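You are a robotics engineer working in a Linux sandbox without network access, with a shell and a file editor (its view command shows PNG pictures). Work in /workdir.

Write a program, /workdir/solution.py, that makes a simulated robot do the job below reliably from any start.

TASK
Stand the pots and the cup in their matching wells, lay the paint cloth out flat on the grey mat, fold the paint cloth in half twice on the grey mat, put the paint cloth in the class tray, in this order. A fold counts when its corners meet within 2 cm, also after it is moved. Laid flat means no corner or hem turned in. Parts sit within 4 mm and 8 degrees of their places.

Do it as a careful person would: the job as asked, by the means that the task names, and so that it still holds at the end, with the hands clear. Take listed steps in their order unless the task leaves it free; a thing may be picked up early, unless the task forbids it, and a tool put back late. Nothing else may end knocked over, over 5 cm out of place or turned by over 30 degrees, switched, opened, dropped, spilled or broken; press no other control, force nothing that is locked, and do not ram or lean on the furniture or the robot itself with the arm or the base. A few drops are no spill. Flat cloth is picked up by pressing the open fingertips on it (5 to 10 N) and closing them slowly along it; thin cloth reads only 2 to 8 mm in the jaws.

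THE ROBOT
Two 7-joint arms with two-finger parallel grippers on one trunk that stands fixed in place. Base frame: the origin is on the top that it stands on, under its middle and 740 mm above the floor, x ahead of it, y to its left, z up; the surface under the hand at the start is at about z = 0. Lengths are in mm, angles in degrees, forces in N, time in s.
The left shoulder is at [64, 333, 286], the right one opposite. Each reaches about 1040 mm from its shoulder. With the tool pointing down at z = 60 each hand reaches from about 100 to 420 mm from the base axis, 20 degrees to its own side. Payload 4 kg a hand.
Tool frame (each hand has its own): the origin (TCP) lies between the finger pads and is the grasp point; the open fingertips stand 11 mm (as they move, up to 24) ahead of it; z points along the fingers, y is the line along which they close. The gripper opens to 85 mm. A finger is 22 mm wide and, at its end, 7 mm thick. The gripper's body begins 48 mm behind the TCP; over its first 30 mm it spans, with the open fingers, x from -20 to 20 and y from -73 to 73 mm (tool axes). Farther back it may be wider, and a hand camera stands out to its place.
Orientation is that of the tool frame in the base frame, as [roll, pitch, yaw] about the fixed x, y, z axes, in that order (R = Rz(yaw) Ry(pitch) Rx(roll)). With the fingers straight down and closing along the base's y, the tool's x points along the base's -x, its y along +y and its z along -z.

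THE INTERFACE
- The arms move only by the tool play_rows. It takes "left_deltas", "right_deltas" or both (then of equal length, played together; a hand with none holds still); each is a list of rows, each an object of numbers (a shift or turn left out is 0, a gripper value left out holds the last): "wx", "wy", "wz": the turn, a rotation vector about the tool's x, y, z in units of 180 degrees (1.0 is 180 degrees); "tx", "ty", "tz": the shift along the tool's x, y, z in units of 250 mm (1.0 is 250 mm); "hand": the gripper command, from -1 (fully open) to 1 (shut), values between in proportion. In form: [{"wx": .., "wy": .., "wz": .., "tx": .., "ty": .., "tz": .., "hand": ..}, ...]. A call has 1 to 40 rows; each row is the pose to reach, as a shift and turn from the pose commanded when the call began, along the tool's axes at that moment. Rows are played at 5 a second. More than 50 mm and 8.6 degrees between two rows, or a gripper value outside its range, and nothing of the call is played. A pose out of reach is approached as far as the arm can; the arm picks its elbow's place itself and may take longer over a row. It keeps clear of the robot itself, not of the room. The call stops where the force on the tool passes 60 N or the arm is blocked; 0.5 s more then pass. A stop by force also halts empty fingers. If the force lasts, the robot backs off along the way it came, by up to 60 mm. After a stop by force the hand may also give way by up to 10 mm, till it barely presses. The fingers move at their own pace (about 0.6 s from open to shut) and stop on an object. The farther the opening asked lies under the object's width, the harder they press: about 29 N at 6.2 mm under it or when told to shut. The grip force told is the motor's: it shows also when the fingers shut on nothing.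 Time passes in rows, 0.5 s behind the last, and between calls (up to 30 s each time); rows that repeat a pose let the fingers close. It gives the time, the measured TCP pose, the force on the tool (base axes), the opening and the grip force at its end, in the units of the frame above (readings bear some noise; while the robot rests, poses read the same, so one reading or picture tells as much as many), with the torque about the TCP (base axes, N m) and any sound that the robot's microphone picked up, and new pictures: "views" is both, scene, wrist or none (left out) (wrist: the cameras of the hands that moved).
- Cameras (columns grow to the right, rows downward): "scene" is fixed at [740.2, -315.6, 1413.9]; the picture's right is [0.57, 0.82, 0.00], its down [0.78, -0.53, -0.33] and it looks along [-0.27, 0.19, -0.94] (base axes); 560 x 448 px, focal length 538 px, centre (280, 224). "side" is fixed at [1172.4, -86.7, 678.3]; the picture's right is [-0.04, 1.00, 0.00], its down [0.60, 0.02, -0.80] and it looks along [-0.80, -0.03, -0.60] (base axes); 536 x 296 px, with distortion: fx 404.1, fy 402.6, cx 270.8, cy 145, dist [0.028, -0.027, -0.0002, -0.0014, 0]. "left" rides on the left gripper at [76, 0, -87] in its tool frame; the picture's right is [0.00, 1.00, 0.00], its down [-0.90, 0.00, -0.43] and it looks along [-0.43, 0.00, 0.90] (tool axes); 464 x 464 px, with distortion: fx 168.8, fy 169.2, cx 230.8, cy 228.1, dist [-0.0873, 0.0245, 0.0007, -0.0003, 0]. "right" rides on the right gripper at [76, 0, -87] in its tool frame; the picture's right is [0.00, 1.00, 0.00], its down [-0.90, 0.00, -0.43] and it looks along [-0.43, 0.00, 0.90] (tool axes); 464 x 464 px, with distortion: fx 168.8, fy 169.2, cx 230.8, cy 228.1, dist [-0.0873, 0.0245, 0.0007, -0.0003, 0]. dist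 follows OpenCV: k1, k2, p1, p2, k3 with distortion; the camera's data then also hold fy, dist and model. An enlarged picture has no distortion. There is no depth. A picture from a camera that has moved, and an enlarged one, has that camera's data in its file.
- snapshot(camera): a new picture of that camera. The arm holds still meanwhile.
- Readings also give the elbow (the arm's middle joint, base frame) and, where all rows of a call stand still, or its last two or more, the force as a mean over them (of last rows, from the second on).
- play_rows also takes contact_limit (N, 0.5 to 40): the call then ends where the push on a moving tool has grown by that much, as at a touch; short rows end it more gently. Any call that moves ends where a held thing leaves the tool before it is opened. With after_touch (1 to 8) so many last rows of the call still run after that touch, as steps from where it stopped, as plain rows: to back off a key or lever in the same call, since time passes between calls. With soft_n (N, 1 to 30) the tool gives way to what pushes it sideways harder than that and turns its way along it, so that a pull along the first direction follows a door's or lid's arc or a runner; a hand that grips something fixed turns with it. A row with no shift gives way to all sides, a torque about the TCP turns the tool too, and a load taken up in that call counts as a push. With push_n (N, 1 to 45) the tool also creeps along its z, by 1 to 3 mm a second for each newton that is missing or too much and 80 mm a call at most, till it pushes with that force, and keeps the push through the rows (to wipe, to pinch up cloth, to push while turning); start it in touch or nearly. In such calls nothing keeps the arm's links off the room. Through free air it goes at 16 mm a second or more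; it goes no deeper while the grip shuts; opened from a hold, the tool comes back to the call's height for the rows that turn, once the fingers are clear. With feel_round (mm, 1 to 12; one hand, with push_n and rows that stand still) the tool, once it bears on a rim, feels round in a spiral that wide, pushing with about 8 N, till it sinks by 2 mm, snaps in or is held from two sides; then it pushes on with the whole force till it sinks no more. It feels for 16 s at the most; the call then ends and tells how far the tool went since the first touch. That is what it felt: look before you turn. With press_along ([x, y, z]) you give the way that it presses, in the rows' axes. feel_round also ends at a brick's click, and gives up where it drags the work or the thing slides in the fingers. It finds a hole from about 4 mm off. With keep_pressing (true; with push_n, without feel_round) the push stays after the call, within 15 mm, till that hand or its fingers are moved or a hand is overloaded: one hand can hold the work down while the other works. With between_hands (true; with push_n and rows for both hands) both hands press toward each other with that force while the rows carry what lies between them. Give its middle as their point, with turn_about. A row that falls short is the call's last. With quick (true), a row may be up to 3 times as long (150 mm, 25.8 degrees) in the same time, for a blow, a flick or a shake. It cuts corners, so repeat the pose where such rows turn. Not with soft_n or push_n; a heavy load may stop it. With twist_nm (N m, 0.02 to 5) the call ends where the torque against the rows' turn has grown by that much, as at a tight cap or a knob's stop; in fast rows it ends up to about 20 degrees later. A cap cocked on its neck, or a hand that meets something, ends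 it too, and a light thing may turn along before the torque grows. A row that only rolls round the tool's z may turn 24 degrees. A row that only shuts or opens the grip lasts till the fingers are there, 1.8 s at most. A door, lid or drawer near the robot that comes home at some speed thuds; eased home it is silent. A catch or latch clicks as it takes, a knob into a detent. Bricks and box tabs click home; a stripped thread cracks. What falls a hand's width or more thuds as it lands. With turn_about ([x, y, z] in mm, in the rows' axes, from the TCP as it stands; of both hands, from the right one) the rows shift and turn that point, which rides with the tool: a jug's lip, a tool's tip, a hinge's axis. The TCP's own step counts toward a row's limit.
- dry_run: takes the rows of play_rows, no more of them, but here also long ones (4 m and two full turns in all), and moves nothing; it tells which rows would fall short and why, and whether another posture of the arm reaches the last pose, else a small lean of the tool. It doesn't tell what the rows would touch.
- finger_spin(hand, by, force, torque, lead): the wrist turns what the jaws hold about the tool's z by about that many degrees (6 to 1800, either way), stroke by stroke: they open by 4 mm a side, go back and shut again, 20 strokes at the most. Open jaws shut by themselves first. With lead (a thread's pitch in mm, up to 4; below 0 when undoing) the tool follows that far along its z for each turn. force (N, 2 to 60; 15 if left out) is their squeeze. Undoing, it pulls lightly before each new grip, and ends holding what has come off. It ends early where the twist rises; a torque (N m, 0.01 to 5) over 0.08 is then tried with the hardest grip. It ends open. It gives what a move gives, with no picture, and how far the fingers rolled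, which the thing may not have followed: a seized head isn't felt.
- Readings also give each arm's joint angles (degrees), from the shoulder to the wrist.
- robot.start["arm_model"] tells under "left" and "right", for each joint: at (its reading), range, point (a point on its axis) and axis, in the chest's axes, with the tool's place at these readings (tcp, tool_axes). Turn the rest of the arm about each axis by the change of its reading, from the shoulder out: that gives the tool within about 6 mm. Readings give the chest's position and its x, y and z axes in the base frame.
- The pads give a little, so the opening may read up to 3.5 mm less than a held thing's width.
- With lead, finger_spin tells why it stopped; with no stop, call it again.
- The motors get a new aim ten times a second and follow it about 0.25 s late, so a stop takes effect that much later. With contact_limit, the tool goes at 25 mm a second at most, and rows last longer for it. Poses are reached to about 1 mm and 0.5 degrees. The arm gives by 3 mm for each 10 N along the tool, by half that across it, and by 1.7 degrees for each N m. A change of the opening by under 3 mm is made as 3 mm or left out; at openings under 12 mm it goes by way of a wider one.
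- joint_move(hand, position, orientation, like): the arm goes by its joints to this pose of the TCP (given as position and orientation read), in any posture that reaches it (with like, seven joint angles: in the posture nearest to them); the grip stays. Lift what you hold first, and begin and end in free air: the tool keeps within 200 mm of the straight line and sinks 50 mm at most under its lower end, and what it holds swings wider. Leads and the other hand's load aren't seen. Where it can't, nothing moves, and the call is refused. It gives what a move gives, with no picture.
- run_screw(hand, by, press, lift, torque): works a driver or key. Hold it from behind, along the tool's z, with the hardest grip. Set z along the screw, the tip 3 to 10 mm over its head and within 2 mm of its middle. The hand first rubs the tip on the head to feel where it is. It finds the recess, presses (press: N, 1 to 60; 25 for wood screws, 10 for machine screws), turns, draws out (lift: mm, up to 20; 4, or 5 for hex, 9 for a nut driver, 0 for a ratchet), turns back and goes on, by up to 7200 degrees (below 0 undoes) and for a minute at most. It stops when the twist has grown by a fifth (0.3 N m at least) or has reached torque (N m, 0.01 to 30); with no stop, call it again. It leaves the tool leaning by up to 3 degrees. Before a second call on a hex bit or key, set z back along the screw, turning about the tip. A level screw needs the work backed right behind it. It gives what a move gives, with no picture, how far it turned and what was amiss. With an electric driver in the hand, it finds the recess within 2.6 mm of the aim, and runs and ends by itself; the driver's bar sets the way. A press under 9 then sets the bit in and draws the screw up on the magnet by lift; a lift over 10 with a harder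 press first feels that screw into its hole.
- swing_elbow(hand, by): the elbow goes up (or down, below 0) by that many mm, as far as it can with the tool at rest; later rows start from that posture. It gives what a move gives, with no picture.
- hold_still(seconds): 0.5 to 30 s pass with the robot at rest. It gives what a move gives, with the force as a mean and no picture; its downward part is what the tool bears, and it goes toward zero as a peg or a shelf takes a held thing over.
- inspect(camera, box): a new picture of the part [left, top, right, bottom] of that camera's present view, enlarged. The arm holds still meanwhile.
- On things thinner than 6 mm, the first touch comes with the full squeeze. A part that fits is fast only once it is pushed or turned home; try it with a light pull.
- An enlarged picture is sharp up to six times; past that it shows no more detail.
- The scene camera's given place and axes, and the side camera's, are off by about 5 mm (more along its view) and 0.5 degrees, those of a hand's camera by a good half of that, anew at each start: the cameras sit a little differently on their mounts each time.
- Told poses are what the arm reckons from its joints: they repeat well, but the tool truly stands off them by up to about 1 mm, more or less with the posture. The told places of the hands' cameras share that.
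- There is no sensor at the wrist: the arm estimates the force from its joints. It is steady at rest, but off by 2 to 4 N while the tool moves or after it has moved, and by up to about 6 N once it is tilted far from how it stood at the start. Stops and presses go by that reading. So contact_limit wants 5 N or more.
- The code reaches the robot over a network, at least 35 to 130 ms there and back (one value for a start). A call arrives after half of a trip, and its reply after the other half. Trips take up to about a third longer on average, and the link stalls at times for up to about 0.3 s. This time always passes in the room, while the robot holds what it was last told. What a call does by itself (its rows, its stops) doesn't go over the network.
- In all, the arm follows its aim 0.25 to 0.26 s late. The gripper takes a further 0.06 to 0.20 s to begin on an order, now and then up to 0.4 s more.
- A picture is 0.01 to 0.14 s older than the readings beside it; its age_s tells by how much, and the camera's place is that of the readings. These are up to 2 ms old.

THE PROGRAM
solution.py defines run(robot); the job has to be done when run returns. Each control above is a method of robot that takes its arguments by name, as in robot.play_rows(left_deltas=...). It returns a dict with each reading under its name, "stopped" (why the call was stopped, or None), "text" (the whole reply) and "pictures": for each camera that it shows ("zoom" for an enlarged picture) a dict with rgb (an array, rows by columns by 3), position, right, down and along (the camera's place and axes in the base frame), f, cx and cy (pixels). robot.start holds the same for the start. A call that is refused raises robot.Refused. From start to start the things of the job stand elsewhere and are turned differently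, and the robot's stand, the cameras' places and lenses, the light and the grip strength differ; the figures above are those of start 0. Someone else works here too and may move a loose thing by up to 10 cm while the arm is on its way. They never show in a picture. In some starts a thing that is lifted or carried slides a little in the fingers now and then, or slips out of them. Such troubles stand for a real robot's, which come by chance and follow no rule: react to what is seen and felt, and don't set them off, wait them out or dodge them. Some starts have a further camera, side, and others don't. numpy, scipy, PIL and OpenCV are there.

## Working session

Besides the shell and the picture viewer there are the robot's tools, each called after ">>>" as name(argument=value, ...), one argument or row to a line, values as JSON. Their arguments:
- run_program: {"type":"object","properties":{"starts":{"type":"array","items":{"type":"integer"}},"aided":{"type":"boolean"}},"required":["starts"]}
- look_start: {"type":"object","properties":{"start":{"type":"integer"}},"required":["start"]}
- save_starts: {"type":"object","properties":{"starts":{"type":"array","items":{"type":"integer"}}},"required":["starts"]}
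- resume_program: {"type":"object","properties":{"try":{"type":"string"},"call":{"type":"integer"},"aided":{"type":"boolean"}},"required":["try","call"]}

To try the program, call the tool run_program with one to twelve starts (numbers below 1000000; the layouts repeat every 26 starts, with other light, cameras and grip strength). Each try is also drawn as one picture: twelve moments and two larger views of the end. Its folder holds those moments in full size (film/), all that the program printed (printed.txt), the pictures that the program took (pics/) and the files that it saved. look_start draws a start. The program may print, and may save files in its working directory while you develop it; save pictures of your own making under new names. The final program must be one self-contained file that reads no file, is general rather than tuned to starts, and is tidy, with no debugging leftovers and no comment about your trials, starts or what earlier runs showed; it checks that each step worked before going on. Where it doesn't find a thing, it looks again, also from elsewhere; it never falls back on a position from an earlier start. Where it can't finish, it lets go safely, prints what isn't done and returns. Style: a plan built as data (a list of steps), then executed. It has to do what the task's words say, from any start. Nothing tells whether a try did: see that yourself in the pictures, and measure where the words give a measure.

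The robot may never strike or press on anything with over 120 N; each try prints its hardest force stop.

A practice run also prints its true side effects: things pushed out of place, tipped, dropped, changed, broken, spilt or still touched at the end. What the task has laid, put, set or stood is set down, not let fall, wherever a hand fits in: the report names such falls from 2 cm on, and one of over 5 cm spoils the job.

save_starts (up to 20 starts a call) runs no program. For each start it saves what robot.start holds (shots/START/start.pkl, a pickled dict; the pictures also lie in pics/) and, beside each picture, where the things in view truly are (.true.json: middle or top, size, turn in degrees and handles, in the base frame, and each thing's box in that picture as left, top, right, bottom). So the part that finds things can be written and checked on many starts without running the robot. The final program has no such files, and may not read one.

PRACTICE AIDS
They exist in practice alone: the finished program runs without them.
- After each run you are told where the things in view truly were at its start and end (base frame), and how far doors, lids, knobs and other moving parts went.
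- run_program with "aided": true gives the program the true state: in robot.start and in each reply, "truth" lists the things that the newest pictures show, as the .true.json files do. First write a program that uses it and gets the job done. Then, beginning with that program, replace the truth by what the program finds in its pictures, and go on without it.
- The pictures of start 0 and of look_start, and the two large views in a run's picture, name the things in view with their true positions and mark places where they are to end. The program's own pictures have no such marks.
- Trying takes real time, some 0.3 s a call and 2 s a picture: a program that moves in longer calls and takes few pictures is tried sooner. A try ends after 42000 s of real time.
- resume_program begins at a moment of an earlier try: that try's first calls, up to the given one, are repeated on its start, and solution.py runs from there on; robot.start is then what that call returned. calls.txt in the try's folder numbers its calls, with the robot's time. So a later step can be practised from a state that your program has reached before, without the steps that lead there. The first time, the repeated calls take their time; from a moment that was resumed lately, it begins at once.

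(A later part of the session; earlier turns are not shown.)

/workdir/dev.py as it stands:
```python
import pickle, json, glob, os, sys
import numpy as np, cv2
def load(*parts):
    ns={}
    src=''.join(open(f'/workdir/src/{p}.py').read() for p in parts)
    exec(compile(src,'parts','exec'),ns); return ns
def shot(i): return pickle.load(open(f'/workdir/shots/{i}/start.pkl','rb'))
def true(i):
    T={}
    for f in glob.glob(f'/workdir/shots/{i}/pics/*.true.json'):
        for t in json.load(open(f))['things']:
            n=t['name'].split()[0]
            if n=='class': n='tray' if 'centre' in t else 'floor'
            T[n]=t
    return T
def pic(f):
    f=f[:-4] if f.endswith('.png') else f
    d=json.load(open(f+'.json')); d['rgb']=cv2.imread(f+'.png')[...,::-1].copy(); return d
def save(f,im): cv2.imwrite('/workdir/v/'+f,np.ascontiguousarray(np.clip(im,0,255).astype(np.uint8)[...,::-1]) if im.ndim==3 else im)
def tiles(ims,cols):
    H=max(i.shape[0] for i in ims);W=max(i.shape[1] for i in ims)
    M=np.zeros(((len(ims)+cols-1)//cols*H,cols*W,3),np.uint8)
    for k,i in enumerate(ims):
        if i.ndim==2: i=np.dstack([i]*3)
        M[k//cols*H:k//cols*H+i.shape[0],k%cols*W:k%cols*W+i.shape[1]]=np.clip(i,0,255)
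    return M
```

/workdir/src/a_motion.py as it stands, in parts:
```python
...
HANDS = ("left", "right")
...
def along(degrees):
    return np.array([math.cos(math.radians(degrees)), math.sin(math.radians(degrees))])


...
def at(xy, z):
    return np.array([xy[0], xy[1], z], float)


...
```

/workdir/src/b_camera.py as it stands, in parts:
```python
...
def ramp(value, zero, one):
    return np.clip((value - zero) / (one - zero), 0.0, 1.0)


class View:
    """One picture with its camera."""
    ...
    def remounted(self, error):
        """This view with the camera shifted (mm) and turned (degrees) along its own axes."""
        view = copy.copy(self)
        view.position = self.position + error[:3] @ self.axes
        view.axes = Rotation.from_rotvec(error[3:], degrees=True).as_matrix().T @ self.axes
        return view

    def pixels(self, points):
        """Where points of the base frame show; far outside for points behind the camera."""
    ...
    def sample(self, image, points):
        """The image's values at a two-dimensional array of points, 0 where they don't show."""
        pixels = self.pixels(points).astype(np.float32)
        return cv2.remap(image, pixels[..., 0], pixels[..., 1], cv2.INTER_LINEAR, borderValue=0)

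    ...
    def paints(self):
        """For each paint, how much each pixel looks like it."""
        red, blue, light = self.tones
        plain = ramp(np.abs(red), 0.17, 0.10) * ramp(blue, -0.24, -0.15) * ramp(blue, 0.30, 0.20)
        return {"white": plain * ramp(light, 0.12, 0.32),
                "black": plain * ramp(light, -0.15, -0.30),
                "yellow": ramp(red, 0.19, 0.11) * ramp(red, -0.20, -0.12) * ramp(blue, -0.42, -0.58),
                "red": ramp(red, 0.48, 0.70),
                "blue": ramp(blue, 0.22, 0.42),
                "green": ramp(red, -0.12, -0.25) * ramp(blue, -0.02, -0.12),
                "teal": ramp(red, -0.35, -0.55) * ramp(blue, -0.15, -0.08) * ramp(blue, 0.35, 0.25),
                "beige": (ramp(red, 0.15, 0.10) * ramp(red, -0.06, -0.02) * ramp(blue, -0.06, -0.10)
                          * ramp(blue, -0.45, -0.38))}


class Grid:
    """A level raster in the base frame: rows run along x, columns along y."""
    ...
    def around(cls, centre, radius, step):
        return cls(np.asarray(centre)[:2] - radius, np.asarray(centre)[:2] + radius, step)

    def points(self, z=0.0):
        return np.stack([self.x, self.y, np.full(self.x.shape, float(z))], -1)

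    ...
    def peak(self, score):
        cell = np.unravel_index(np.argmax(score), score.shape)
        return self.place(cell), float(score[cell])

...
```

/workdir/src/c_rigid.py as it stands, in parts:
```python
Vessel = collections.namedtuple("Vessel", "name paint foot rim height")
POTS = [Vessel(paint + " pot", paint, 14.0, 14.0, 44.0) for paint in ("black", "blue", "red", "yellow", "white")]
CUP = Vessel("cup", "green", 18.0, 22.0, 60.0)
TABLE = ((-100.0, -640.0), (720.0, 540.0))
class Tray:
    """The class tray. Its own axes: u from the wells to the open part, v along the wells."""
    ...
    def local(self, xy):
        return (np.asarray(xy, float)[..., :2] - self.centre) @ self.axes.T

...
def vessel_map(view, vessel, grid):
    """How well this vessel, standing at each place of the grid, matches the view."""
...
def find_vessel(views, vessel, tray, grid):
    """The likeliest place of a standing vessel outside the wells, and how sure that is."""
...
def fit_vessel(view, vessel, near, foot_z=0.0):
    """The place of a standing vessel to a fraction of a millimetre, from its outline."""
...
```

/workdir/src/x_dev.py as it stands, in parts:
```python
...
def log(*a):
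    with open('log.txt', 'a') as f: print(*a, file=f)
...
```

View /workdir/start0/pics/000_scene.png

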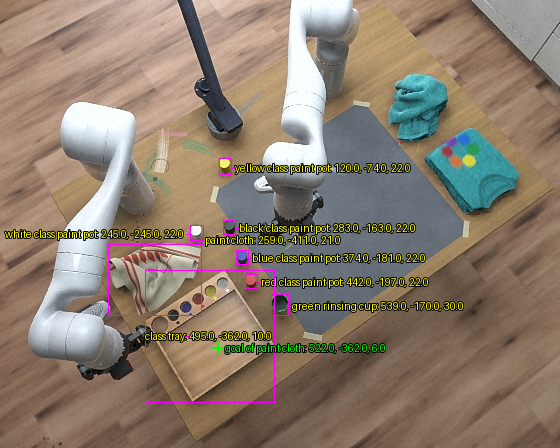

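```bash
cd /workdir && ls runs runs/006_start11 runs/006_start11/pics && cat runs/006_start11/log.txt | head -80; cat shots/0/pics/*scene.true.json | python3 -c "import json,sys; [print(t) for t in json.load(sys.stdin)['things']]"
```

```text
runs:
003_start0
004_start0
005_start10
005_start2
005_start22
005_start7
006_start11
006_start22

runs/006_start11:
calls.txt
film
film.png
log.txt
pics
printed.txt
solution.py

runs/006_start11/pics:
000_left.json
000_left.png
000_right.json
000_right.png
000_scene.json
000_scene.png
000_side.json
000_side.png
001_left.json
001_left.png
001_right.json
001_right.png
002_left.json
002_left.png
002_right.json
002_right.png
004_scene.json
004_scene.png
005_scene.json
005_scene.png
006_scene.json
006_scene.png
007_scene.json
007_scene.png
008_right.json
008_right.png
009_right.json
009_right.png
010_right.json
010_right.png
012_right.json
012_right.png
014_right.json
014_right.png
017_right.json
017_right.png
018_left.json
018_left.png
018_right.json
018_right.png
020_left.json
020_left.png
020_right.json
020_right.png
021_scene.json
021_scene.png
022_scene.json
022_scene.png
023_scene.json
023_scene.png
024_scene.json
024_scene.png
025_scene.json
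025_scene.png
027_right.json
027_right.png
029_right.json
029_right.png
031_left.json
031_left.png
031_right.json
031_right.png
032_left.json
032_left.png
032_right.json
032_right.png
033_scene.json
033_scene.png
034_scene.json
034_scene.png
035_scene.json
035_scene.png
036_scene.json
036_scene.png
037_scene.json
037_scene.png
039_right.json
039_right.png
041_right.json
041_right.png
043_left.json
043_left.png
043_right.json
043_right.png
044_left.json
044_left.png
044_right.json
044_right.png
046_scene.json
046_scene.png
047_scene.json
047_scene.png
048_scene.json
048_scene.png
049_scene.json
049_scene.png
051_right.json
051_right.png
053_right.json
053_right.png
055_left.json
055_left.png
055_right.json
055_right.png
056_left.json
056_left.png
056_right.json
056_right.png
058_scene.json
058_scene.png
059_scene.json
059_scene.png
060_scene.json
060_scene.png
061_scene.json
061_scene.png
062_scene.json
062_scene.png
064_right.json
064_right.png
066_right.json
066_right.png
068_left.json
068_left.png
068_right.json
068_right.png
069_left.json
069_left.png
069_right.json
069_right.png
071_scene.json
071_scene.png
072_scene.json
072_scene.png
073_scene.json
073_scene.png
074_scene.json
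074_scene.png
076_right.json
076_right.png
078_right.json
078_right.png
080_right.json
080_right.png
     . t=4.2 R13 r:[400.7,-254.0,312.8] F[2,-3,2] g85.2 q[14,6,1,99,0,75,-102] l:[429.1,400.4,330.3] F[1,0,0] g85.2 q[-24,10,-15,92,2,79,58] right left
     . t=6.3 R20 r:[220.9,-71.1,314.8] F[1,-3,-2] g85.2 q[36,1,-22,104,0,75,-108] l:[430.4,399.8,330.0] F[1,1,0] g85.2 q[-23,10,-15,91,3,79,58] right left
survey black pot [ 308. -112.] 0.79
survey blue pot [83. -1.] 1.77
survey red pot [407. -85.] 1.84
survey yellow pot [ 14. -88.] 0.94
survey white pot [ 110. -136.] 1.6
survey cup [524. -61.] 1.66
cloth posts 162 [ 252. -293.    7.   49.]
     . t=10.4 R37 r:[375.5,-163.1,172.6] F[1,-2,1] g60.4 q[22,17,-6,114,2,49,-120] right
dots 90 260 4
     . t=11.8 R42 r:[374.9,-161.2,103.0] F[0,-3,3] g60.4 q[24,25,-5,120,3,35,-122] right
dots 90 190 5
     . t=15.4 R51 r:[300.1,-232.0,103.1] F[2,-2,0] g60.4 q[1,18,-26,136,17,29,-45] right
dots 175 190 4
     . t=19.0 R62 r:[362.6,-314.2,113.3] F[0,-2,-1] g60.0 q[-33,26,-47,128,31,38,44] right
dots 260 200 5
tray [ 444.32 -263.18] 0.04 ['black', 'blue', 'red', 'yellow', 'white'] [ 0.23 -0.54 -0.25  0.07 -0.28 -0.09] 0.2153400441834208
  try grasp 270.0 [-0. -0.] 270.04290477618736 0.3
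   dry: every row is in reach
     . t=22.1 R71 r:[523.9,-60.8,110.2] F[1,-2,2] g66.0 q[8,49,-42,82,35,62,34] right
  sight cup [532. -53.] 0.94
  fit [532.9 -58.8] shift 9.17 [533.0, -60.0, 30.0]
     . t=22.9 R75 r:[533.9,-58.5,90.6] F[0,-2,1] g66.5 q[8,51,-41,82,36,60,34] 
     . t=25.0 R81 r:[532.2,-59.3,58.2] F[1,-1,0] g66.0 q[9,54,-39,83,37,57,33] right
  sight cup [531.9 -41.8] 0.2
     . t=30.8 R99 r:[398.6,-254.9,312.6] F[1,0,0] g85.2 q[6,6,-7,99,0,74,-103] l:[430.1,400.3,329.5] F[0,0,-1] g85.2 q[-23,10,-15,92,2,79,58] right left
     . t=32.8 R108 r:[221.0,-71.6,313.1] F[0,-3,0] g85.2 q[29,2,-30,104,1,75,-108] l:[429.8,399.5,330.6] F[0,-1,0] g85.2 q[-23,10,-15,92,2,79,58] right left
survey black pot [ 308. -109.] 0.89
survey blue pot [83. -1.] 1.54
survey red pot [410. -85.] 1.8
survey yellow pot [  8. -85.] 1.15
survey white pot [ 110. -136.] 1.62
survey cup [524. -61.] 1.57
cloth posts 158 [ 254. -296.    7.   47.]
  try grasp 90.0 [0. 0.] 90.04290477618737 1.2
   dry: every row is in reach
     . t=37.5 R128 r:[523.8,-60.9,109.1] F[1,-3,-1] g66.0 q[22,43,-14,84,12,55,-129] right
  sight cup [532. -67.] 0.79
  fit [534.1 -63.6] shift 10.43 [533.0, -60.0, 30.0]
     . t=38.3 R132 r:[533.7,-63.8,89.9] F[1,-2,0] g66.5 q[22,45,-14,82,12,54,-128] 
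     . t=40.3 R139 r:[534.5,-63.7,58.6] F[1,-2,1] g66.0 q[22,48,-12,84,12,50,-129] right
  sight cup [533.1 -76.6] 0.03
     . t=43.0 R152 r:[399.8,-255.3,312.8] F[3,-2,-1] g85.2 q[0,7,-13,99,1,75,-104] l:[429.9,400.3,330.3] F[0,1,0] g85.2 q[-23,10,-15,92,3,79,58] right left
     . t=45.1 R162 r:[220.8,-73.0,312.7] F[2,-4,-2] g85.2 q[23,1,-35,105,1,74,-108] l:[429.7,399.6,329.2] F[0,1,0] g85.2 q[-23,10,-15,92,2,79,58] right left
survey black pot [ 305. -109.] 0.84
survey blue pot [83. -1.] 1.41
survey red pot [410. -85.] 1.75
survey yellow pot [ 11. -85.] 1.22
survey white pot [ 113. -139.] 1.6
survey cup [527. -61.] 1.53
cloth posts 162 [ 253. -295.    7.   47.]
  try grasp 90.0 [0. 0.] 90.04290477618737 1.2
   dry: every row is in reach
     . t=49.8 R185 r:[526.7,-60.6,108.4] F[1,-2,0] g66.0 q[19,44,-19,82,15,57,-131] right
  sight cup [533. -67.] 0.77
  fit [533.9 -63.6] shift 7.37 [533.0, -60.0, 30.0]
     . t=50.6 R188 r:[533.9,-62.7,91.1] F[-1,-2,2] g66.0 q[19,46,-18,83,16,54,-131] 
     . t=52.7 R198 r:[533.7,-64.4,58.4] F[1,-3,0] g66.0 q[20,48,-16,84,16,50,-132] right
  sight cup [532.9 -78.6] 0.04
     . t=56.0 R213 r:[399.4,-252.8,313.1] F[2,-1,0] g85.2 q[-5,7,-20,98,2,75,-106] l:[430.1,400.6,330.1] F[0,1,0] g85.2 q[-23,10,-15,91,2,79,58] right left
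     . t=58.1 R220 r:[221.1,-71.4,312.6] F[1,-3,-1] g85.2 q[18,2,-41,104,2,75,-109] l:[430.9,399.2,330.1] F[0,0,1] g85.2 q[-23,10,-15,92,3,79,58] right left
survey black pot [ 305. -112.] 0.8
survey blue pot [83. -1.] 1.48
survey red pot [410. -85.] 1.79
survey yellow pot [ 17. -88.] 0.96
survey white pot [ 113. -136.] 1.62
survey cup [524. -61.] 1.57
cloth posts 157 [ 255. -296.    7.   48.]
  try grasp 90.0 [0. 0.] 90.04290477618737 1.2
   dry: every row is in reach
     . t=62.5 R239 r:[523.9,-60.9,109.2] F[0,-1,0] g66.0 q[17,44,-22,83,18,56,-134] right
  sight cup [532. -67.] 0.82
  fit [533.9 -63.3] shift 10.16 [533.0, -60.0, 30.0]
     . t=64.1 R243 r:[534.1,-63.7,90.2] F[-1,-2,1] g66.0 q[17,46,-21,82,19,55,-134] 
     . t=66.1 R249 r:[533.0,-63.5,59.4] F[2,-3,1] g66.0 q[18,49,-20,84,20,51,-134] right
  sight cup [530.9 -76.3] 0.04
     . t=68.8 R260 r:[399.7,-254.9,312.3] F[1,-1,0] g85.2 q[-10,7,-26,98,3,75,-106] l:[429.4,401.1,329.8] F[0,0,0] g85.2 q[-24,10,-15,92,2,79,58] right left
     . t=71.6 R270 r:[222.6,-71.9,313.2] F[1,-2,0] g85.2 q[12,2,-46,104,2,74,-109] l:[429.8,399.7,330.1] F[0,1,1] g85.2 q[-23,10,-15,92,3,78,58] right left
survey black pot [ 308. -109.] 0.83
{'name': 'white class paint pot', 'centre': [245.0, -245.0, 22.0], 'size': [30.0, 30.0, 44.0], 'yaw': -40.0, 'tilt': 0, 'foot_top_z': [0.0, 44.0], 'box': [190, 225, 203, 240]}
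{'name': 'yellow class paint pot', 'centre': [120.0, -74.0, 22.0], 'size': [30.0, 30.0, 44.0], 'yaw': -73.0, 'tilt': 0, 'foot_top_z': [0.0, 44.0], 'box': [219, 158, 231, 174]}
{'name': 'red class paint pot', 'centre': [442.0, -197.0, 22.0], 'size': [30.0, 30.0, 44.0], 'yaw': -99.0, 'tilt': 0, 'foot_top_z': [0.0, 44.0], 'box': [245, 274, 257, 288]}
{'name': 'blue class paint pot', 'centre': [374.0, -181.0, 22.0], 'size': [30.0, 30.0, 44.0], 'yaw': -54.0, 'tilt': 0, 'foot_top_z': [0.0, 44.0], 'box': [236, 250, 248, 264]}
{'name': 'black class paint pot', 'centre': [283.0, -163.0, 22.0], 'size': [30.0, 30.0, 44.0], 'yaw': -77.0, 'tilt': 0, 'foot_top_z': [0.0, 44.0], 'box': [223, 220, 235, 234]}
{'name': 'green rinsing cup', 'centre': [539.0, -170.0, 30.0], 'size': [45.0, 44.0, 60.0], 'yaw': -109.0, 'tilt': 0, 'foot_top_z': [0.0, 60.0], 'box': [271, 294, 288, 315]}
{'name': 'paint cloth', 'centre': [259.0, -411.0, 21.0], 'corners': [[348.0, -490.0, 1.0], [296.0, -269.0, 1.0], [236.0, -306.0, 1.0], [194.0, -482.0, 47.0]], 'top_z': 82.0, 'own_corners': [[284.0, -421.0, 1.0], [195.0, -478.0, 1.0], [350.0, -474.0, 1.0], [284.0, -260.0, 2.0]], 'lies_open': 0.28, 'box': [108, 244, 201, 315]}
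{'name': 'grey mat', 'top': [410.0, 120.0, 0.0], 'size': [540.0, 500.0], 'yaw': -90.0}
{'name': 'class tray', 'top': [522.0, -362.0, 6.0], 'size': [234.0, 174.0], 'yaw': -90.0}
{'name': 'class tray', 'centre': [495.0, -362.0, 10.0], 'size': [246.0, 240.0, 20.0], 'yaw': -90.0, 'tilt': 0, 'foot_top_z': [0.0, 20.0], 'box': [145, 270, 274, 402]}
```

```bash
cd /workdir && sed -i 's/paint, 14.0, 14.0, 44.0/paint, 13.3, 15.0, 44.0/; s/"green", 18.0, 22.0, 60.0/"green", 18.0, 22.3, 60.0/' src/c_rigid.py && grep -n "sight\|fit \|^tray" runs/006_start22/log.txt | head -30; cat runs/006_start22/calls.txt | head -30; ls runs/006_start22/pics | grep right.png | tr '\n' ' '; cat t3.py
```

```text
18:tray [ 446.47 -463.06] -0.06 ['black', 'blue', 'red', 'yellow', 'white'] [-1.86 -0.44 -1.32 -0.09 -0.07  0.04] 0.5027448236685927
22:  sight cup [ 480. -286.] 0.99
23:  fit [ 482.2 -289. ] shift 6.89 [479.0, -290.0, 30.0]
26:  sight cup [ 479.2 -274. ] 0.14
39:  sight cup [ 481. -296.] 0.8
40:  fit [ 482.2 -292.7] shift 3.28 [479.0, -290.0, 30.0]
43:  sight cup [ 479.2 -305.7] 0.05
56:  sight cup [ 481. -296.] 0.75
57:  fit [ 482.1 -292.7] shift 3.18 [479.0, -290.0, 30.0]
60:  sight cup [ 479.1 -305.7] 0.05
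73:  sight cup [ 481. -296.] 0.75
74:  fit [ 481.9 -293. ] shift 3.07 [479.0, -290.0, 30.0]
77:  sight cup [ 480.9 -306. ] 0.05
90:  sight cup [ 481. -296.] 0.74
91:  fit [ 481.7 -293.1] shift 2.92 [479.0, -290.0, 30.0]
94:  sight cup [ 480.7 -306.1] 0.05
107:  sight cup [ 481. -296.] 0.69
108:  fit [ 482.1 -292.8] shift 3.2 [479.0, -290.0, 30.0]
111:  sight cup [ 479.1 -305.8] 0.05
1 4.2 s play_rows
2 6.4 s play_rows
3 7.3 s snapshot
4 10.8 s play_rows
5 12.3 s play_rows
6 15.9 s play_rows
7 19.5 s play_rows
8 19.8 s dry_run
9 22.4 s play_rows
10 23.2 s play_rows
11 25.2 s play_rows
12 31.0 s play_rows
13 33.8 s play_rows
14 34.5 s dry_run
15 38.6 s play_rows
16 39.5 s play_rows
17 41.5 s play_rows
18 43.8 s play_rows
19 46.1 s play_rows
20 46.2 s snapshot
21 47.0 s dry_run
22 50.4 s play_rows
23 51.2 s play_rows
24 53.2 s play_rows
25 55.6 s play_rows
26 57.7 s play_rows
27 58.5 s dry_run
28 61.9 s play_rows
29 62.7 s play_rows
30 64.7 s play_rows
000_right.png 001_right.png 002_right.png 005_right.png 006_right.png 007_right.png 009_right.png 011_right.png 014_right.png 015_right.png 017_right.png 019_right.png 022_right.png 023_right.png 025_right.png 028_right.png 030_right.png 032_right.png 033_right.png 036_right.png 038_right.png 040_right.png 041_right.png 045_right.png 048_right.png 049_right.png 050_right.png 053_right.png 055_right.png 057_right.png from dev import *
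globals().update(load('a_motion','b_camera','c_rigid'))
m=np.array([ 0.23,-0.54,-0.25,0.07,-0.28,-0.09])
ims=[]
for f,gap,ves,c in (('014',66,CUP,(533,-60)),('017',66,CUP,(533,-60)),('017',66,POTS[2],(420,-83)),('010',60,POTS[2],(420,-83))):
    v=View(pic(f'runs/006_start11/pics/{f}_right'),gap).remounted(m)
    for z in (ves.height,0):
        G=Grid.around(c,32,0.2); im=v.sample(v.rgb*(0.6+0.4*v.clear[...,None]),G.points(z)); im=np.ascontiguousarray(im.astype(np.uint8))
        for r in (ves.rim if z else ves.foot,): cv2.circle(im,(160,160),int(r*5),(255,255,255),1)
        ims.append(im)
save('a.png',tiles(ims,4))
tr=Tray((445,-262),0,[p.paint for p in POTS]); G=Grid(*TABLE,3.0)
for f in ('001','002'):
    v=View(pic(f'runs/006_start11/pics/{f}_right'),85).remounted(m)
    for ves in POTS+[CUP]: print(f,ves.name,find_vessel([v],ves,tr,G))
    p=v.pixels([180,-76,44]).round().astype(int); print([t[p[1],p[0]] for t in v.tones], v.rgb[p[1],p[0]])
    p=v.pixels([400,50,0]).round().astype(int); print([t[p[1],p[0]] for t in v.tones], v.rgb[p[1],p[0]])
```

```bash
cd /workdir && cat > t3.py <<'EOF'
from dev import *
globals().update(load('a_motion','b_camera','c_rigid'))
ims=[]
for run,m,L,c in (('006_start11',[ 0.23,-0.54,-0.25,0.07,-0.28,-0.09],('014','017','027','029'),(533,-60)),('006_start22',[-1.86,-0.44,-1.32,-0.09,-0.07,0.04],('009','011','015','017'),(479,-290))):
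  for f in L:
    P=pic(f'runs/{run}/pics/{f}_right')
    v=View(P,66).remounted(np.array(m))
    p0,s=find_vessel([v],CUP,Tray((445,-1000),0,[]),Grid.around(c,60,2.0))
    p=fit_vessel(v,CUP,p0); print(run,f,v.position.round(1),p0,round(s,2),p.round(1),(p-c).round(1))
    px=v.pixels(at(p,30)); x0,y0=int(px[0]-70),int(px[1]-70); k=3
    im=cv2.resize(P['rgb'][max(y0,0):y0+140,x0:x0+140],None,fx=k,fy=k,interpolation=cv2.INTER_CUBIC)
    for r,z in ((CUP.rim,60),(CUP.foot,0)):
        for a in range(0,360,10):
            q=(v.pixels(at(p+r*along(a),z))-(x0,max(y0,0))+0.5)*k-0.5
            cv2.circle(im,tuple(int(round(t)) for t in q),1,(255,0,255),-1)
    ims.append(im)
save('a.png',tiles(ims,4))
EOF
python3 t3.py; python3 -c "
from dev import *
print(true(22)['tray'],true(22)['green'],true(11)['tray'])"
```

```text
006_start11 014 [523.7  15.1 196.9] [533. -56.] 0.93 [532.5 -58.4] [-0.5  1.6]
006_start11 017 [532.4  16.5 144.6] [533. -62.] 0.76 [533.1 -58.7] [0.1 1.3]
006_start11 027 [ 523.1 -139.8  195.6] [533. -62.] 0.99 [534.4 -63.8] [ 1.4 -3.8]
006_start11 029 [ 534.1 -141.5  145.9] [533. -58.] 0.73 [533.1 -63.8] [ 0.1 -3.8]
006_start22 009 [ 377.9 -439.3  200.9] [ 419. -350.] 0.0 [ 413.2 -355.4] [-65.8 -65.4]
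006_start22 011 [ 475.  -215.8  198.8] [ 481. -286.] 0.99 [ 482.3 -288.8] [3.3 1.2]
006_start22 015 [ 404.  -331.4  402.2] [ 479. -292.] 0.99 [ 479.4 -293.3] [ 0.4 -3.3]
006_start22 017 [ 274.5 -131.3  400.8] [ 419. -350.] 0.0 [ 413.2 -355.8] [-65.8 -65.8]
{'name': 'class tray', 'centre': [445.0, -462.0, 10.0], 'size': [246.0, 240.0, 20.0], 'yaw': -90.0, 'tilt': 0, 'foot_top_z': [0.0, 20.0], 'box': [-9, 123, 131, 221]} {'name': 'green rinsing cup', 'centre': [479.0, -290.0, 30.0], 'size': [45.0, 44.0, 60.0], 'yaw': -130.0, 'tilt': 0, 'foot_top_z': [0.0, 60.0], 'box': [116, 181, 146, 204]} {'name': 'class tray', 'centre': [445.0, -262.0, 10.0], 'size': [246.0, 240.0, 20.0], 'yaw': -90.0, 'tilt': 0, 'foot_top_z': [0.0, 20.0], 'box': [48, 120, 173, 221]}
```

View /workdir/v/a.png

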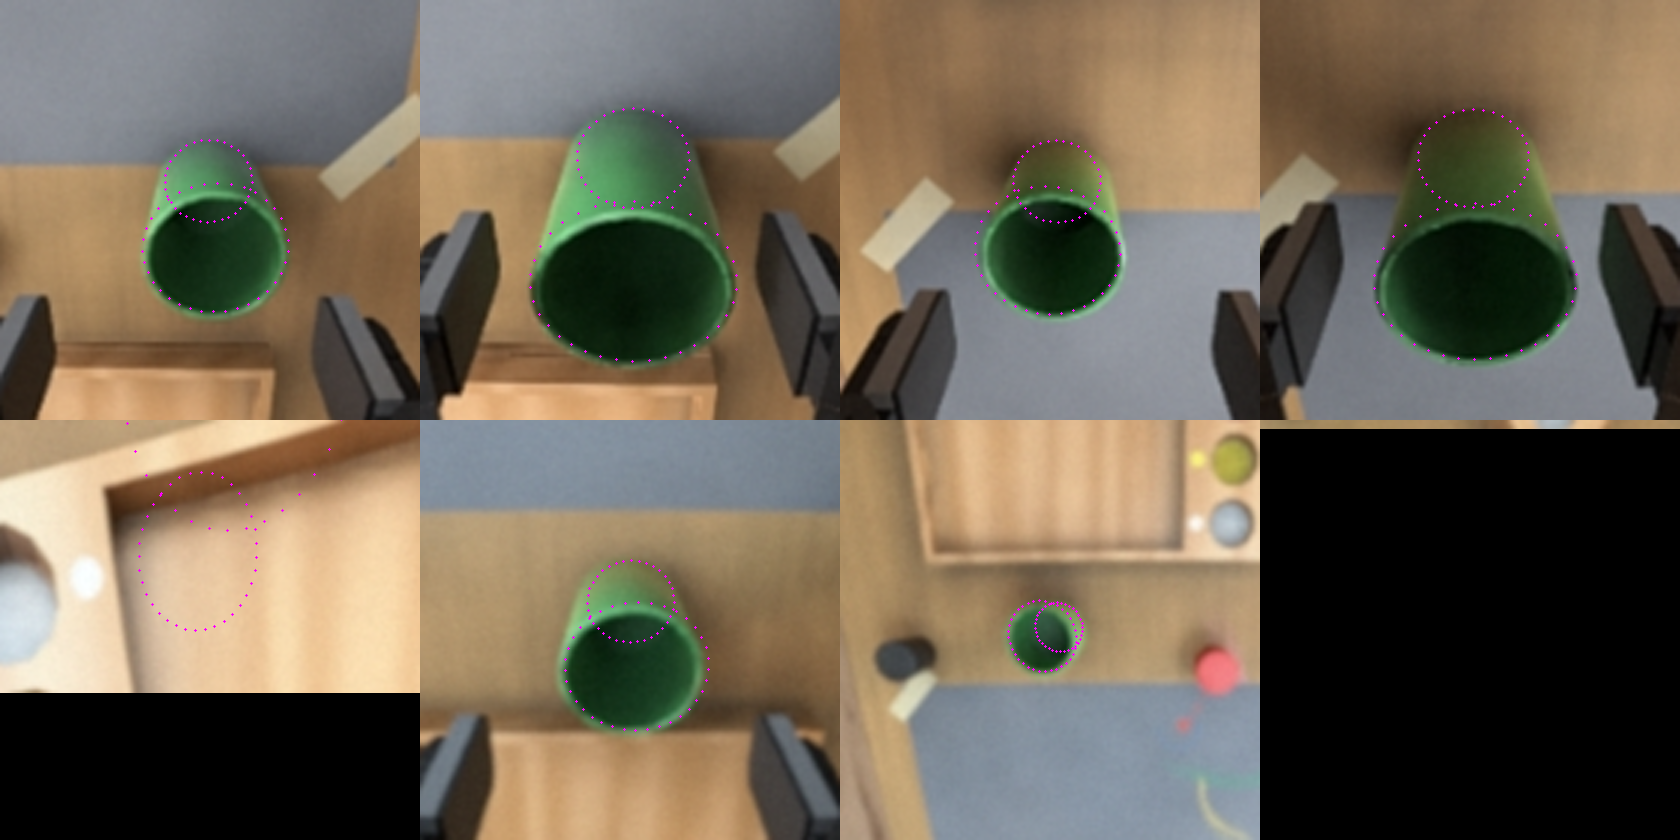

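```bash
cd /workdir && cat > t3.py <<'EOF'
from dev import *
globals().update(load('a_motion','b_camera','c_rigid'))
ims=[]
for run,m,L,c in (('006_start11',[ 0.23,-0.54,-0.25,0.07,-0.28,-0.09],('014','017','027','029'),(533,-60)),('006_start22',[-1.86,-0.44,-1.32,-0.09,-0.07,0.04],('011','014','019','022'),(479,-290))):
  for f in L:
    P=pic(f'runs/{run}/pics/{f}_right')
    v=View(P,66).remounted(np.array(m))
    sh=np.log(v.rgb[...,1]+20)
    circ=np.array([along(a) for a in range(0,360,6)])
    def cost(x):
        a=v.sample(sh,np.column_stack([x[:2]+circ*(x[2]+0.8),np.full(60,60.)])[None]);b=v.sample(sh,np.column_stack([x[:2]+circ*(x[2]-0.8),np.full(60,60.)])[None])
        return -(np.sign(a-b)*np.sqrt(abs(a-b))).mean()
    best=min((optimize.minimize(cost,[c[0]+dx,c[1]+dy,20.5],method='Nelder-Mead',options=dict(initial_simplex=np.array([c[0]+dx,c[1]+dy,20.5])+np.vstack([np.zeros(3),np.eye(3)]))) for dx in (-2,2) for dy in (-2,2)),key=lambda r:r.fun)
    print(run,f,v.position.round(1),(best.x-(*c,0)).round(2),round(best.fun,2))
EOF
python3 t3.py
```

```text
006_start11 014 [523.7  15.1 196.9] [-0.68 -1.02 20.01] -0.7
006_start11 017 [532.4  16.5 144.6] [-0.28 -0.87 20.11] -0.76
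006_start11 027 [ 523.1 -139.8  195.6] [-0.28 -1.69 19.9 ] -0.79
006_start11 029 [ 534.1 -141.5  145.9] [-0.2  -1.72 19.98] -0.75
006_start22 011 [ 475.  -215.8  198.8] [ 1.36 -0.1  19.67] -0.62
006_start22 014 [ 480.3 -212.4  147.4] [ 1.45 -0.46 20.16] -0.71
006_start22 019 [ 482.4 -368.7  198.1] [ 1.66 -0.46 19.49] -0.71
006_start22 022 [ 485.2 -370.9  147.7] [ 1.84 -0.39 19.83] -0.73
```

```bash
cd /workdir && cat > t4.py <<'EOF'
from dev import *
im=np.full((900,1300,3),255,np.uint8)
def P(x,y): return (int(y+750),int(x+120))
col=dict(white=(150,150,150),yellow=(220,200,0),red=(255,0,0),blue=(0,0,255),black=(0,0,0),green=(0,160,0))
for i in range(26):
    T=true(i)
    print(i,'mat',T['grey']['top'][:2],'tray',T['tray']['centre'][:2],T['tray']['yaw'],'cloth',T['paint']['centre'],[ (k[:3],int(T[k]['centre'][0]),int(T[k]['centre'][1])) for k in col if k in T])
    for k,c in col.items():
        if k in T: cv2.circle(im,P(*T[k]['centre'][:2]),15 if k!='green' else 22,c,2); cv2.putText(im,str(i),np.array(P(*T[k]['centre'][:2]))+(-8,4),0,0.35,c)
for x,y,r in ((0,0,60),(60,-330,58),(60,330,58)): cv2.circle(im,P(x,y),r,(255,0,255),2)
save('a.png',im[:800,100:1000])
EOF
python3 t4.py
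```

```text
0 mat [410.0, 120.0] tray [495.0, -362.0] -90.0 cloth [259.0, -411.0, 21.0] [('whi', 245, -245), ('yel', 120, -74), ('red', 442, -197), ('blu', 374, -181), ('bla', 283, -163), ('gre', 539, -170)]
1 mat [410.0, 170.0] tray [495.0, -312.0] -90.0 cloth [245.0, -337.0, 22.0] [('whi', 107, -225), ('yel', 238, -199), ('red', 68, -90), ('blu', 411, -154), ('bla', 322, -134), ('gre', 565, -134)]
2 mat [410.0, 220.0] tray [495.0, -262.0] -90.0 cloth [229.0, -322.0, 22.0] [('whi', 363, -70), ('yel', 197, -161), ('red', 608, -68), ('blu', 234, -65), ('bla', 296, -84), ('gre', 521, -66)]
3 mat [410.0, 170.0] tray [495.0, -312.0] -90.0 cloth [261.0, -328.0, 20.0] [('whi', 342, -130), ('yel', 73, -154), ('red', 458, -115), ('blu', 124, -137), ('bla', 286, -152), ('gre', 217, -177)]
4 mat [410.0, 170.0] tray [495.0, -312.0] -90.0 cloth [226.0, -357.0, 24.0] [('whi', 376, -131), ('yel', 237, -220), ('red', 435, -122), ('blu', 293, -147), ('bla', 120, -176), ('gre', 548, -127)]
5 mat [410.0, 170.0] tray [495.0, -312.0] -90.0 cloth [243.0, -375.0, 22.0] [('whi', 204, -192), ('yel', 373, -123), ('red', 487, -133), ('blu', 69, -111), ('bla', 287, -138), ('gre', 651, -127)]
6 mat [410.0, 170.0] tray [495.0, -312.0] -90.0 cloth [263.0, -335.0, 21.0] [('whi', 359, -126), ('yel', 107, -9), ('red', 241, -206), ('blu', 247, -117), ('bla', 129, -177), ('gre', 471, -123)]
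7 mat [410.0, 120.0] tray [495.0, -362.0] -90.0 cloth [263.0, -396.0, 22.0] [('whi', 185, -190), ('yel', 117, -45), ('red', 605, -163), ('blu', -2, -114), ('bla', 246, -204), ('gre', 500, -189)]
8 mat [410.0, 170.0] tray [495.0, -312.0] -90.0 cloth [249.0, -365.0, 23.0] [('whi', 358, -126), ('yel', 181, -221), ('red', 432, -144), ('blu', 281, -115), ('bla', 583, -137), ('gre', 520, -132)]
9 mat [410.0, 170.0] tray [495.0, -312.0] -90.0 cloth [253.0, -362.0, 23.0] [('whi', 310, -127), ('yel', 156, -267), ('red', 145, 9), ('blu', 82, -86), ('bla', 247, -118), ('gre', 426, -130)]
10 mat [360.0, 220.0] tray [445.0, -262.0] -90.0 cloth [210.0, -327.0, 22.0] [('whi', 305, -75), ('yel', 88, -228), ('red', 368, -106), ('blu', 160, -71), ('bla', 67, -90), ('gre', 496, -70)]
11 mat [360.0, 220.0] tray [445.0, -262.0] -90.0 cloth [219.0, -315.0, 21.0] [('whi', 115, -137), ('yel', 14, -86), ('red', 420, -83), ('blu', 90, 0), ('bla', 180, -76), ('gre', 533, -60)]
12 mat [410.0, 170.0] tray [495.0, -312.0] -90.0 cloth [250.0, -387.0, 23.0] [('whi', 406, -148), ('yel', 183, -264), ('red', 466, -110), ('blu', 95, -57), ('bla', 175, -114), ('gre', 630, -115)]
13 mat [410.0, 170.0] tray [495.0, -312.0] -90.0 cloth [273.0, -345.0, 19.0] [('whi', 305, -159), ('yel', 204, -222), ('red', 371, -145), ('blu', 84, 64), ('bla', 90, -58), ('gre', 543, -123)]
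14 mat [360.0, 220.0] tray [445.0, -262.0] -90.0 cloth [210.0, -329.0, 24.0] [('whi', 248, -104), ('yel', 99, 8), ('red', 583, -64), ('blu', 56, -115), ('bla', 377, -100), ('gre', 450, -64)]
15 mat [410.0, 170.0] tray [495.0, -312.0] -90.0 cloth [262.0, -329.0, 19.0] [('whi', 195, -310), ('yel', 62, -104), ('red', 135, -85), ('blu', 244, -156), ('bla', 561, -119), ('gre', 378, -140)]
16 mat [410.0, 170.0] tray [495.0, -312.0] -90.0 cloth [262.0, -318.0, 20.0] [('whi', 411, -136), ('yel', 209, -231), ('red', 81, -80), ('blu', 297, -132), ('bla', 603, -140), ('gre', 528, -149)]
17 mat [410.0, 170.0] tray [495.0, -312.0] -90.0 cloth [274.0, -324.0, 20.0] [('whi', 257, 75), ('yel', 232, -147), ('red', 448, -111), ('blu', 364, -141), ('bla', 136, -195), ('gre', 534, -134)]
18 mat [410.0, 170.0] tray [495.0, -312.0] -90.0 cloth [250.0, -332.0, 20.0] [('whi', 448, -122), ('yel', 294, -128), ('red', 646, -128), ('blu', 113, -54), ('bla', 189, -129), ('gre', 524, -144)]
19 mat [360.0, 170.0] tray [445.0, -312.0] -90.0 cloth [195.0, -394.0, 22.0] [('whi', 280, -138), ('yel', 57, -222), ('red', 207, -137), ('blu', 171, -209), ('bla', 118, -144), ('gre', 423, -142)]
20 mat [410.0, 170.0] tray [495.0, -312.0] -90.0 cloth [273.0, -333.0, 22.0] [('whi', 226, -123), ('yel', 110, -214), ('red', 536, -145), ('blu', 106, -146), ('bla', 310, -153), ('gre', 433, -111)]
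21 mat [410.0, 220.0] tray [495.0, -262.0] -90.0 cloth [255.0, -342.0, 21.0] [('whi', 408, -102), ('yel', 278, -139), ('red', 215, -132), ('blu', 98, 71), ('bla', 63, -128), ('gre', 530, -71)]
22 mat [360.0, 20.0] tray [445.0, -462.0] -90.0 cloth [208.0, -515.0, 21.0] [('whi', 277, -277), ('yel', 139, -286), ('red', 361, -266), ('blu', -9, -161), ('bla', 589, -275), ('gre', 479, -290)]
23 mat [410.0, 70.0] tray [495.0, -412.0] -90.0 cloth [268.0, -467.0, 24.0] [('whi', 380, -257), ('yel', 177, -342), ('red', 468, -256), ('blu', 56, -142), ('bla', 236, -287), ('gre', 609, -220)]
24 mat [360.0, 170.0] tray [445.0, -312.0] -90.0 cloth [204.0, -347.0, 20.0] [('whi', 22, -188), ('yel', 367, -135), ('red', 534, -142), ('blu', 139, -184), ('bla', 295, -111), ('gre', 438, -111)]
25 mat [360.0, 120.0] tray [445.0, -362.0] -90.0 cloth [182.0, -384.0, 24.0] [('whi', 21, -197), ('yel', 68, -52), ('red', 557, -180), ('blu', 106, -170), ('bla', 307, -207), ('gre', 382, -164)]
```

View /workdir/v/a.png

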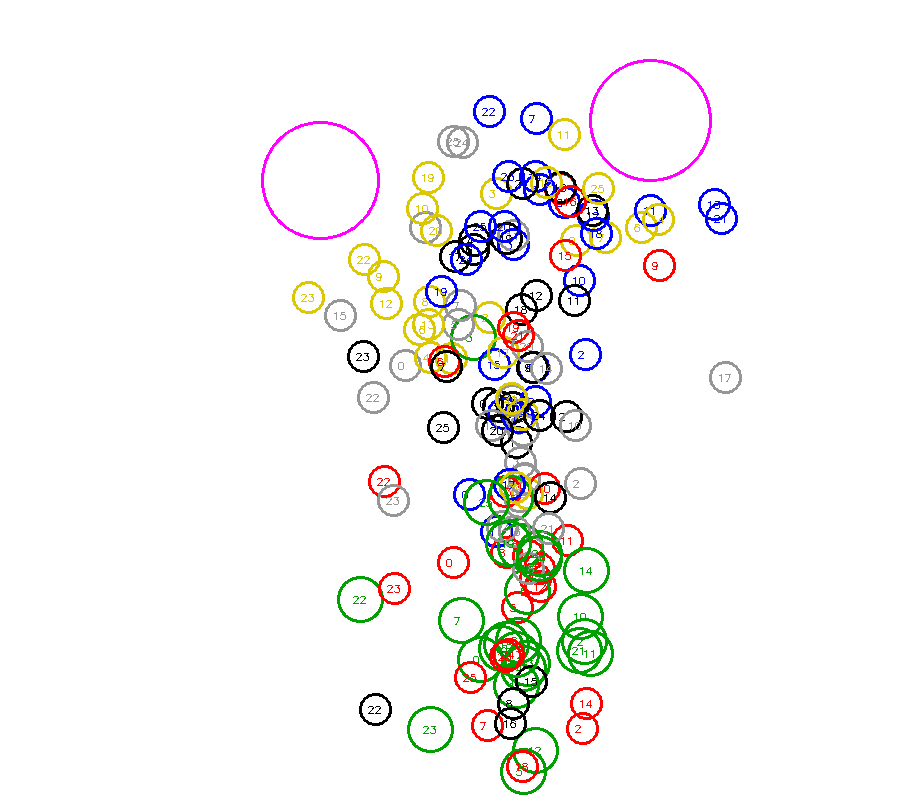

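```bash
cd /workdir && cat > t4.py <<'EOF'
from dev import *
globals().update(load('a_motion','b_camera','c_rigid'))
ims=[]
def add(v,c,tag):
    px=v.pixels(at(c,22)); x,y=int(px[0]),int(px[1])
    if not(25<x<439 and 25<y<439) or v.clear[y,x]<1: return
    a=v.rgb[y-24:y+24,x-24:x+24]; b=np.dstack([v.paints['black'][y-24:y+24,x-24:x+24]*255]*3)
    im=cv2.resize(np.hstack([a,b]),None,fx=2,fy=2).astype(np.uint8); 
    G=Grid.around(c,100,3.0); m=vessel_map(v,POTS[0],G); s=m[np.hypot(G.x-c[0],G.y-c[1])<12].max()
    cv2.putText(im,f'{tag} {s:.2f}',(2,10),0,0.35,(255,255,0)); ims.append(im)
for i in range(40):
    s=shot(i);T=true(i)
    for c in HANDS: add(View(s['pictures'][c],85),T['black']['centre'][:2],f'{i}{c[0]}')
for st,L in ((11,('001','002','018','020')),(22,('001','002','015','017'))):
    for f in L: add(View(pic(f'runs/006_start{st}/pics/{f}_right'),85),true(st)['black']['centre'][:2],f'r{st}-{f}')
save('a.png',tiles(ims,8)); print(len(ims))
EOF
python3 t4.py
```

```text
54
```

View /workdir/v/a.png

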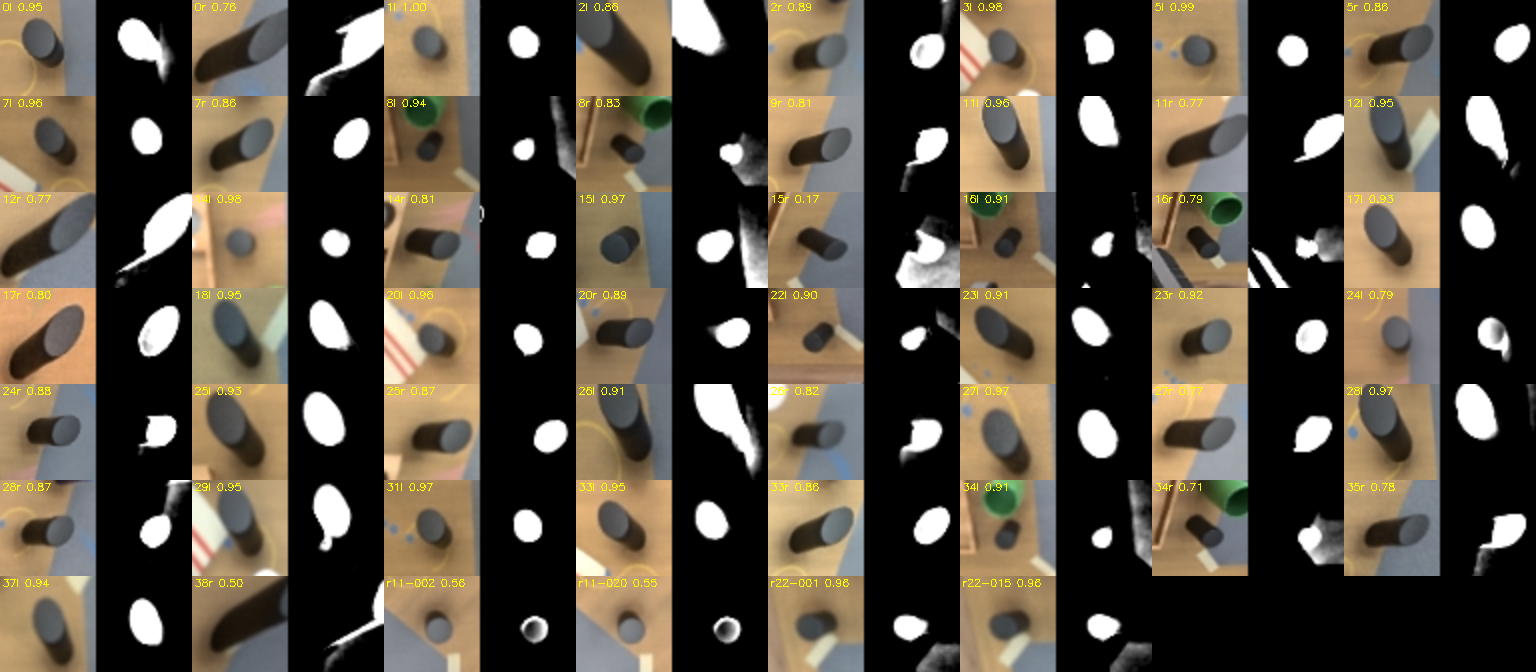

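```bash
cd /workdir && python3 - <<'EOF'
s=open('src/b_camera.py').read()
old=s[s.index("        red, blue, light = self.tones\n        plain"):s.index('                "yellow"')]
new='''        red, blue, light = self.tones
        level = np.clip(128 + 80 * light * self.clear, 0, 255).astype(np.uint8)
        light = light - np.clip((cv2.medianBlur(level, 121) - np.float32(128)) / 80, -0.6, 0.3)
        plain = ramp(np.abs(red), 0.17, 0.10) * ramp(blue, -0.24, -0.15) * ramp(blue, 0.30, 0.20)
        dull = ramp(red, -0.17, -0.10) * ramp(red, 0.40, 0.30) * ramp(blue, -0.48, -0.38) * ramp(blue, 0.30, 0.20)
        return {"white": plain * ramp(light, 0.12, 0.32),
                "black": np.maximum(plain * ramp(light, -0.15, -0.30), dull * ramp(light, -0.55, -0.80)),
'''
s=s.replace(old,new)
open('src/b_camera.py','w').write(s)
EOF
python3 t4.py
cat > t2.py <<'EOF'
from dev import *
import time
globals().update(load('a_motion','b_camera','c_rigid'))
G=Grid(*TABLE,3.0)
for i in range(40):
    s=shot(i);T=true(i); t0=time.time()
    V=[View(s['pictures'][c],85) for c in ('left','right')]
    tr=Tray(T['tray']['centre'][:2],0,[])
    o=f"{i} "
    for v in POTS+[CUP]:
        if v.paint not in T: continue
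        c=T[v.paint]['centre']
        for w in V:
            if w.sample(w.clear,np.array([[c]]))[0,0]<1: continue
            m=vessel_map(w,v,G); u,vv=tr.local(G.points()).transpose(2,0,1); m[(np.abs(u + 90) < 38) & (np.abs(vv) < 128)] = 0
            d=np.hypot(G.x-c[0],G.y-c[1]); t=m[d<15].max(); p,f=G.peak(m*(d>40))
            if f>t-0.15 or t<0.6: o+=f" {v.paint[:3]} {t:.2f}/{f:.2f}@{p.astype(int)}"
    print(o)
EOF
python3 t2.py
```

```text
54
0  whi 0.81/0.76@[ 251 -490]
1  blu 0.47/0.01@[ 440 -124] gre 0.76/0.63@[ 545 -178]
2 
3 
4  whi 0.76/0.77@[ 161 -397]
5  blu 0.59/0.43@[422 533] whi 0.84/0.80@[ 329 -406]
6 
7  whi 0.81/0.85@[ 206 -445]
8 
9  yel 0.51/0.45@[ 425 -166] whi 0.82/0.76@[ 200 -421]
10  red 0.35/0.25@[ 272 -382]
11  whi 0.78/0.78@[ 275 -229]
12  whi 0.87/0.88@[ 185 -448]
13  yel 0.40/0.38@[ 536 -160] whi 0.84/0.80@[ 332 -394]
14 
15 
16  whi 0.86/0.82@[ 209 -370]
17 
18 
19  gre 0.25/0.60@[ 422 -193]
20  yel 0.34/0.27@[ 425 -154] whi 0.96/0.85@[ 341 -364] whi 0.78/0.91@[ 335 -382]
21  yel 0.01/0.25@[ 518 -130] whi 0.73/0.77@[ 248 -412] gre 0.72/0.61@[ 512 -109]
22 
23  whi 0.90/0.86@[ 206 -520]
24 
25 
26  whi 0.88/0.80@[ 215 -454]
27  yel 0.17/0.28@[ 554 -175]
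28  whi 0.86/0.75@[ 158 -355]
29 
30  yel 0.30/0.26@[ 548 -166] whi 0.56/0.62@[ 317 -415]
31  yel 0.07/0.26@[ 641 -163]
32  whi 0.02/0.65@[ 203 -379]
33  whi 0.69/0.84@[ 209 -439]
34  yel 0.44/0.39@[ 515 -160] whi 0.82/0.82@[ 308 -391]
35  whi 0.82/0.83@[ 203 -418]
36  whi 0.76/0.85@[ 269 -358]
37  gre 0.78/0.65@[506 -97]
38  whi 0.86/0.82@[ 182 -442]
39  yel 0.07/0.27@[ 536 -163] whi 0.52/0.72@[ 218 -379] gre 0.77/0.62@[ 521 -157]
```

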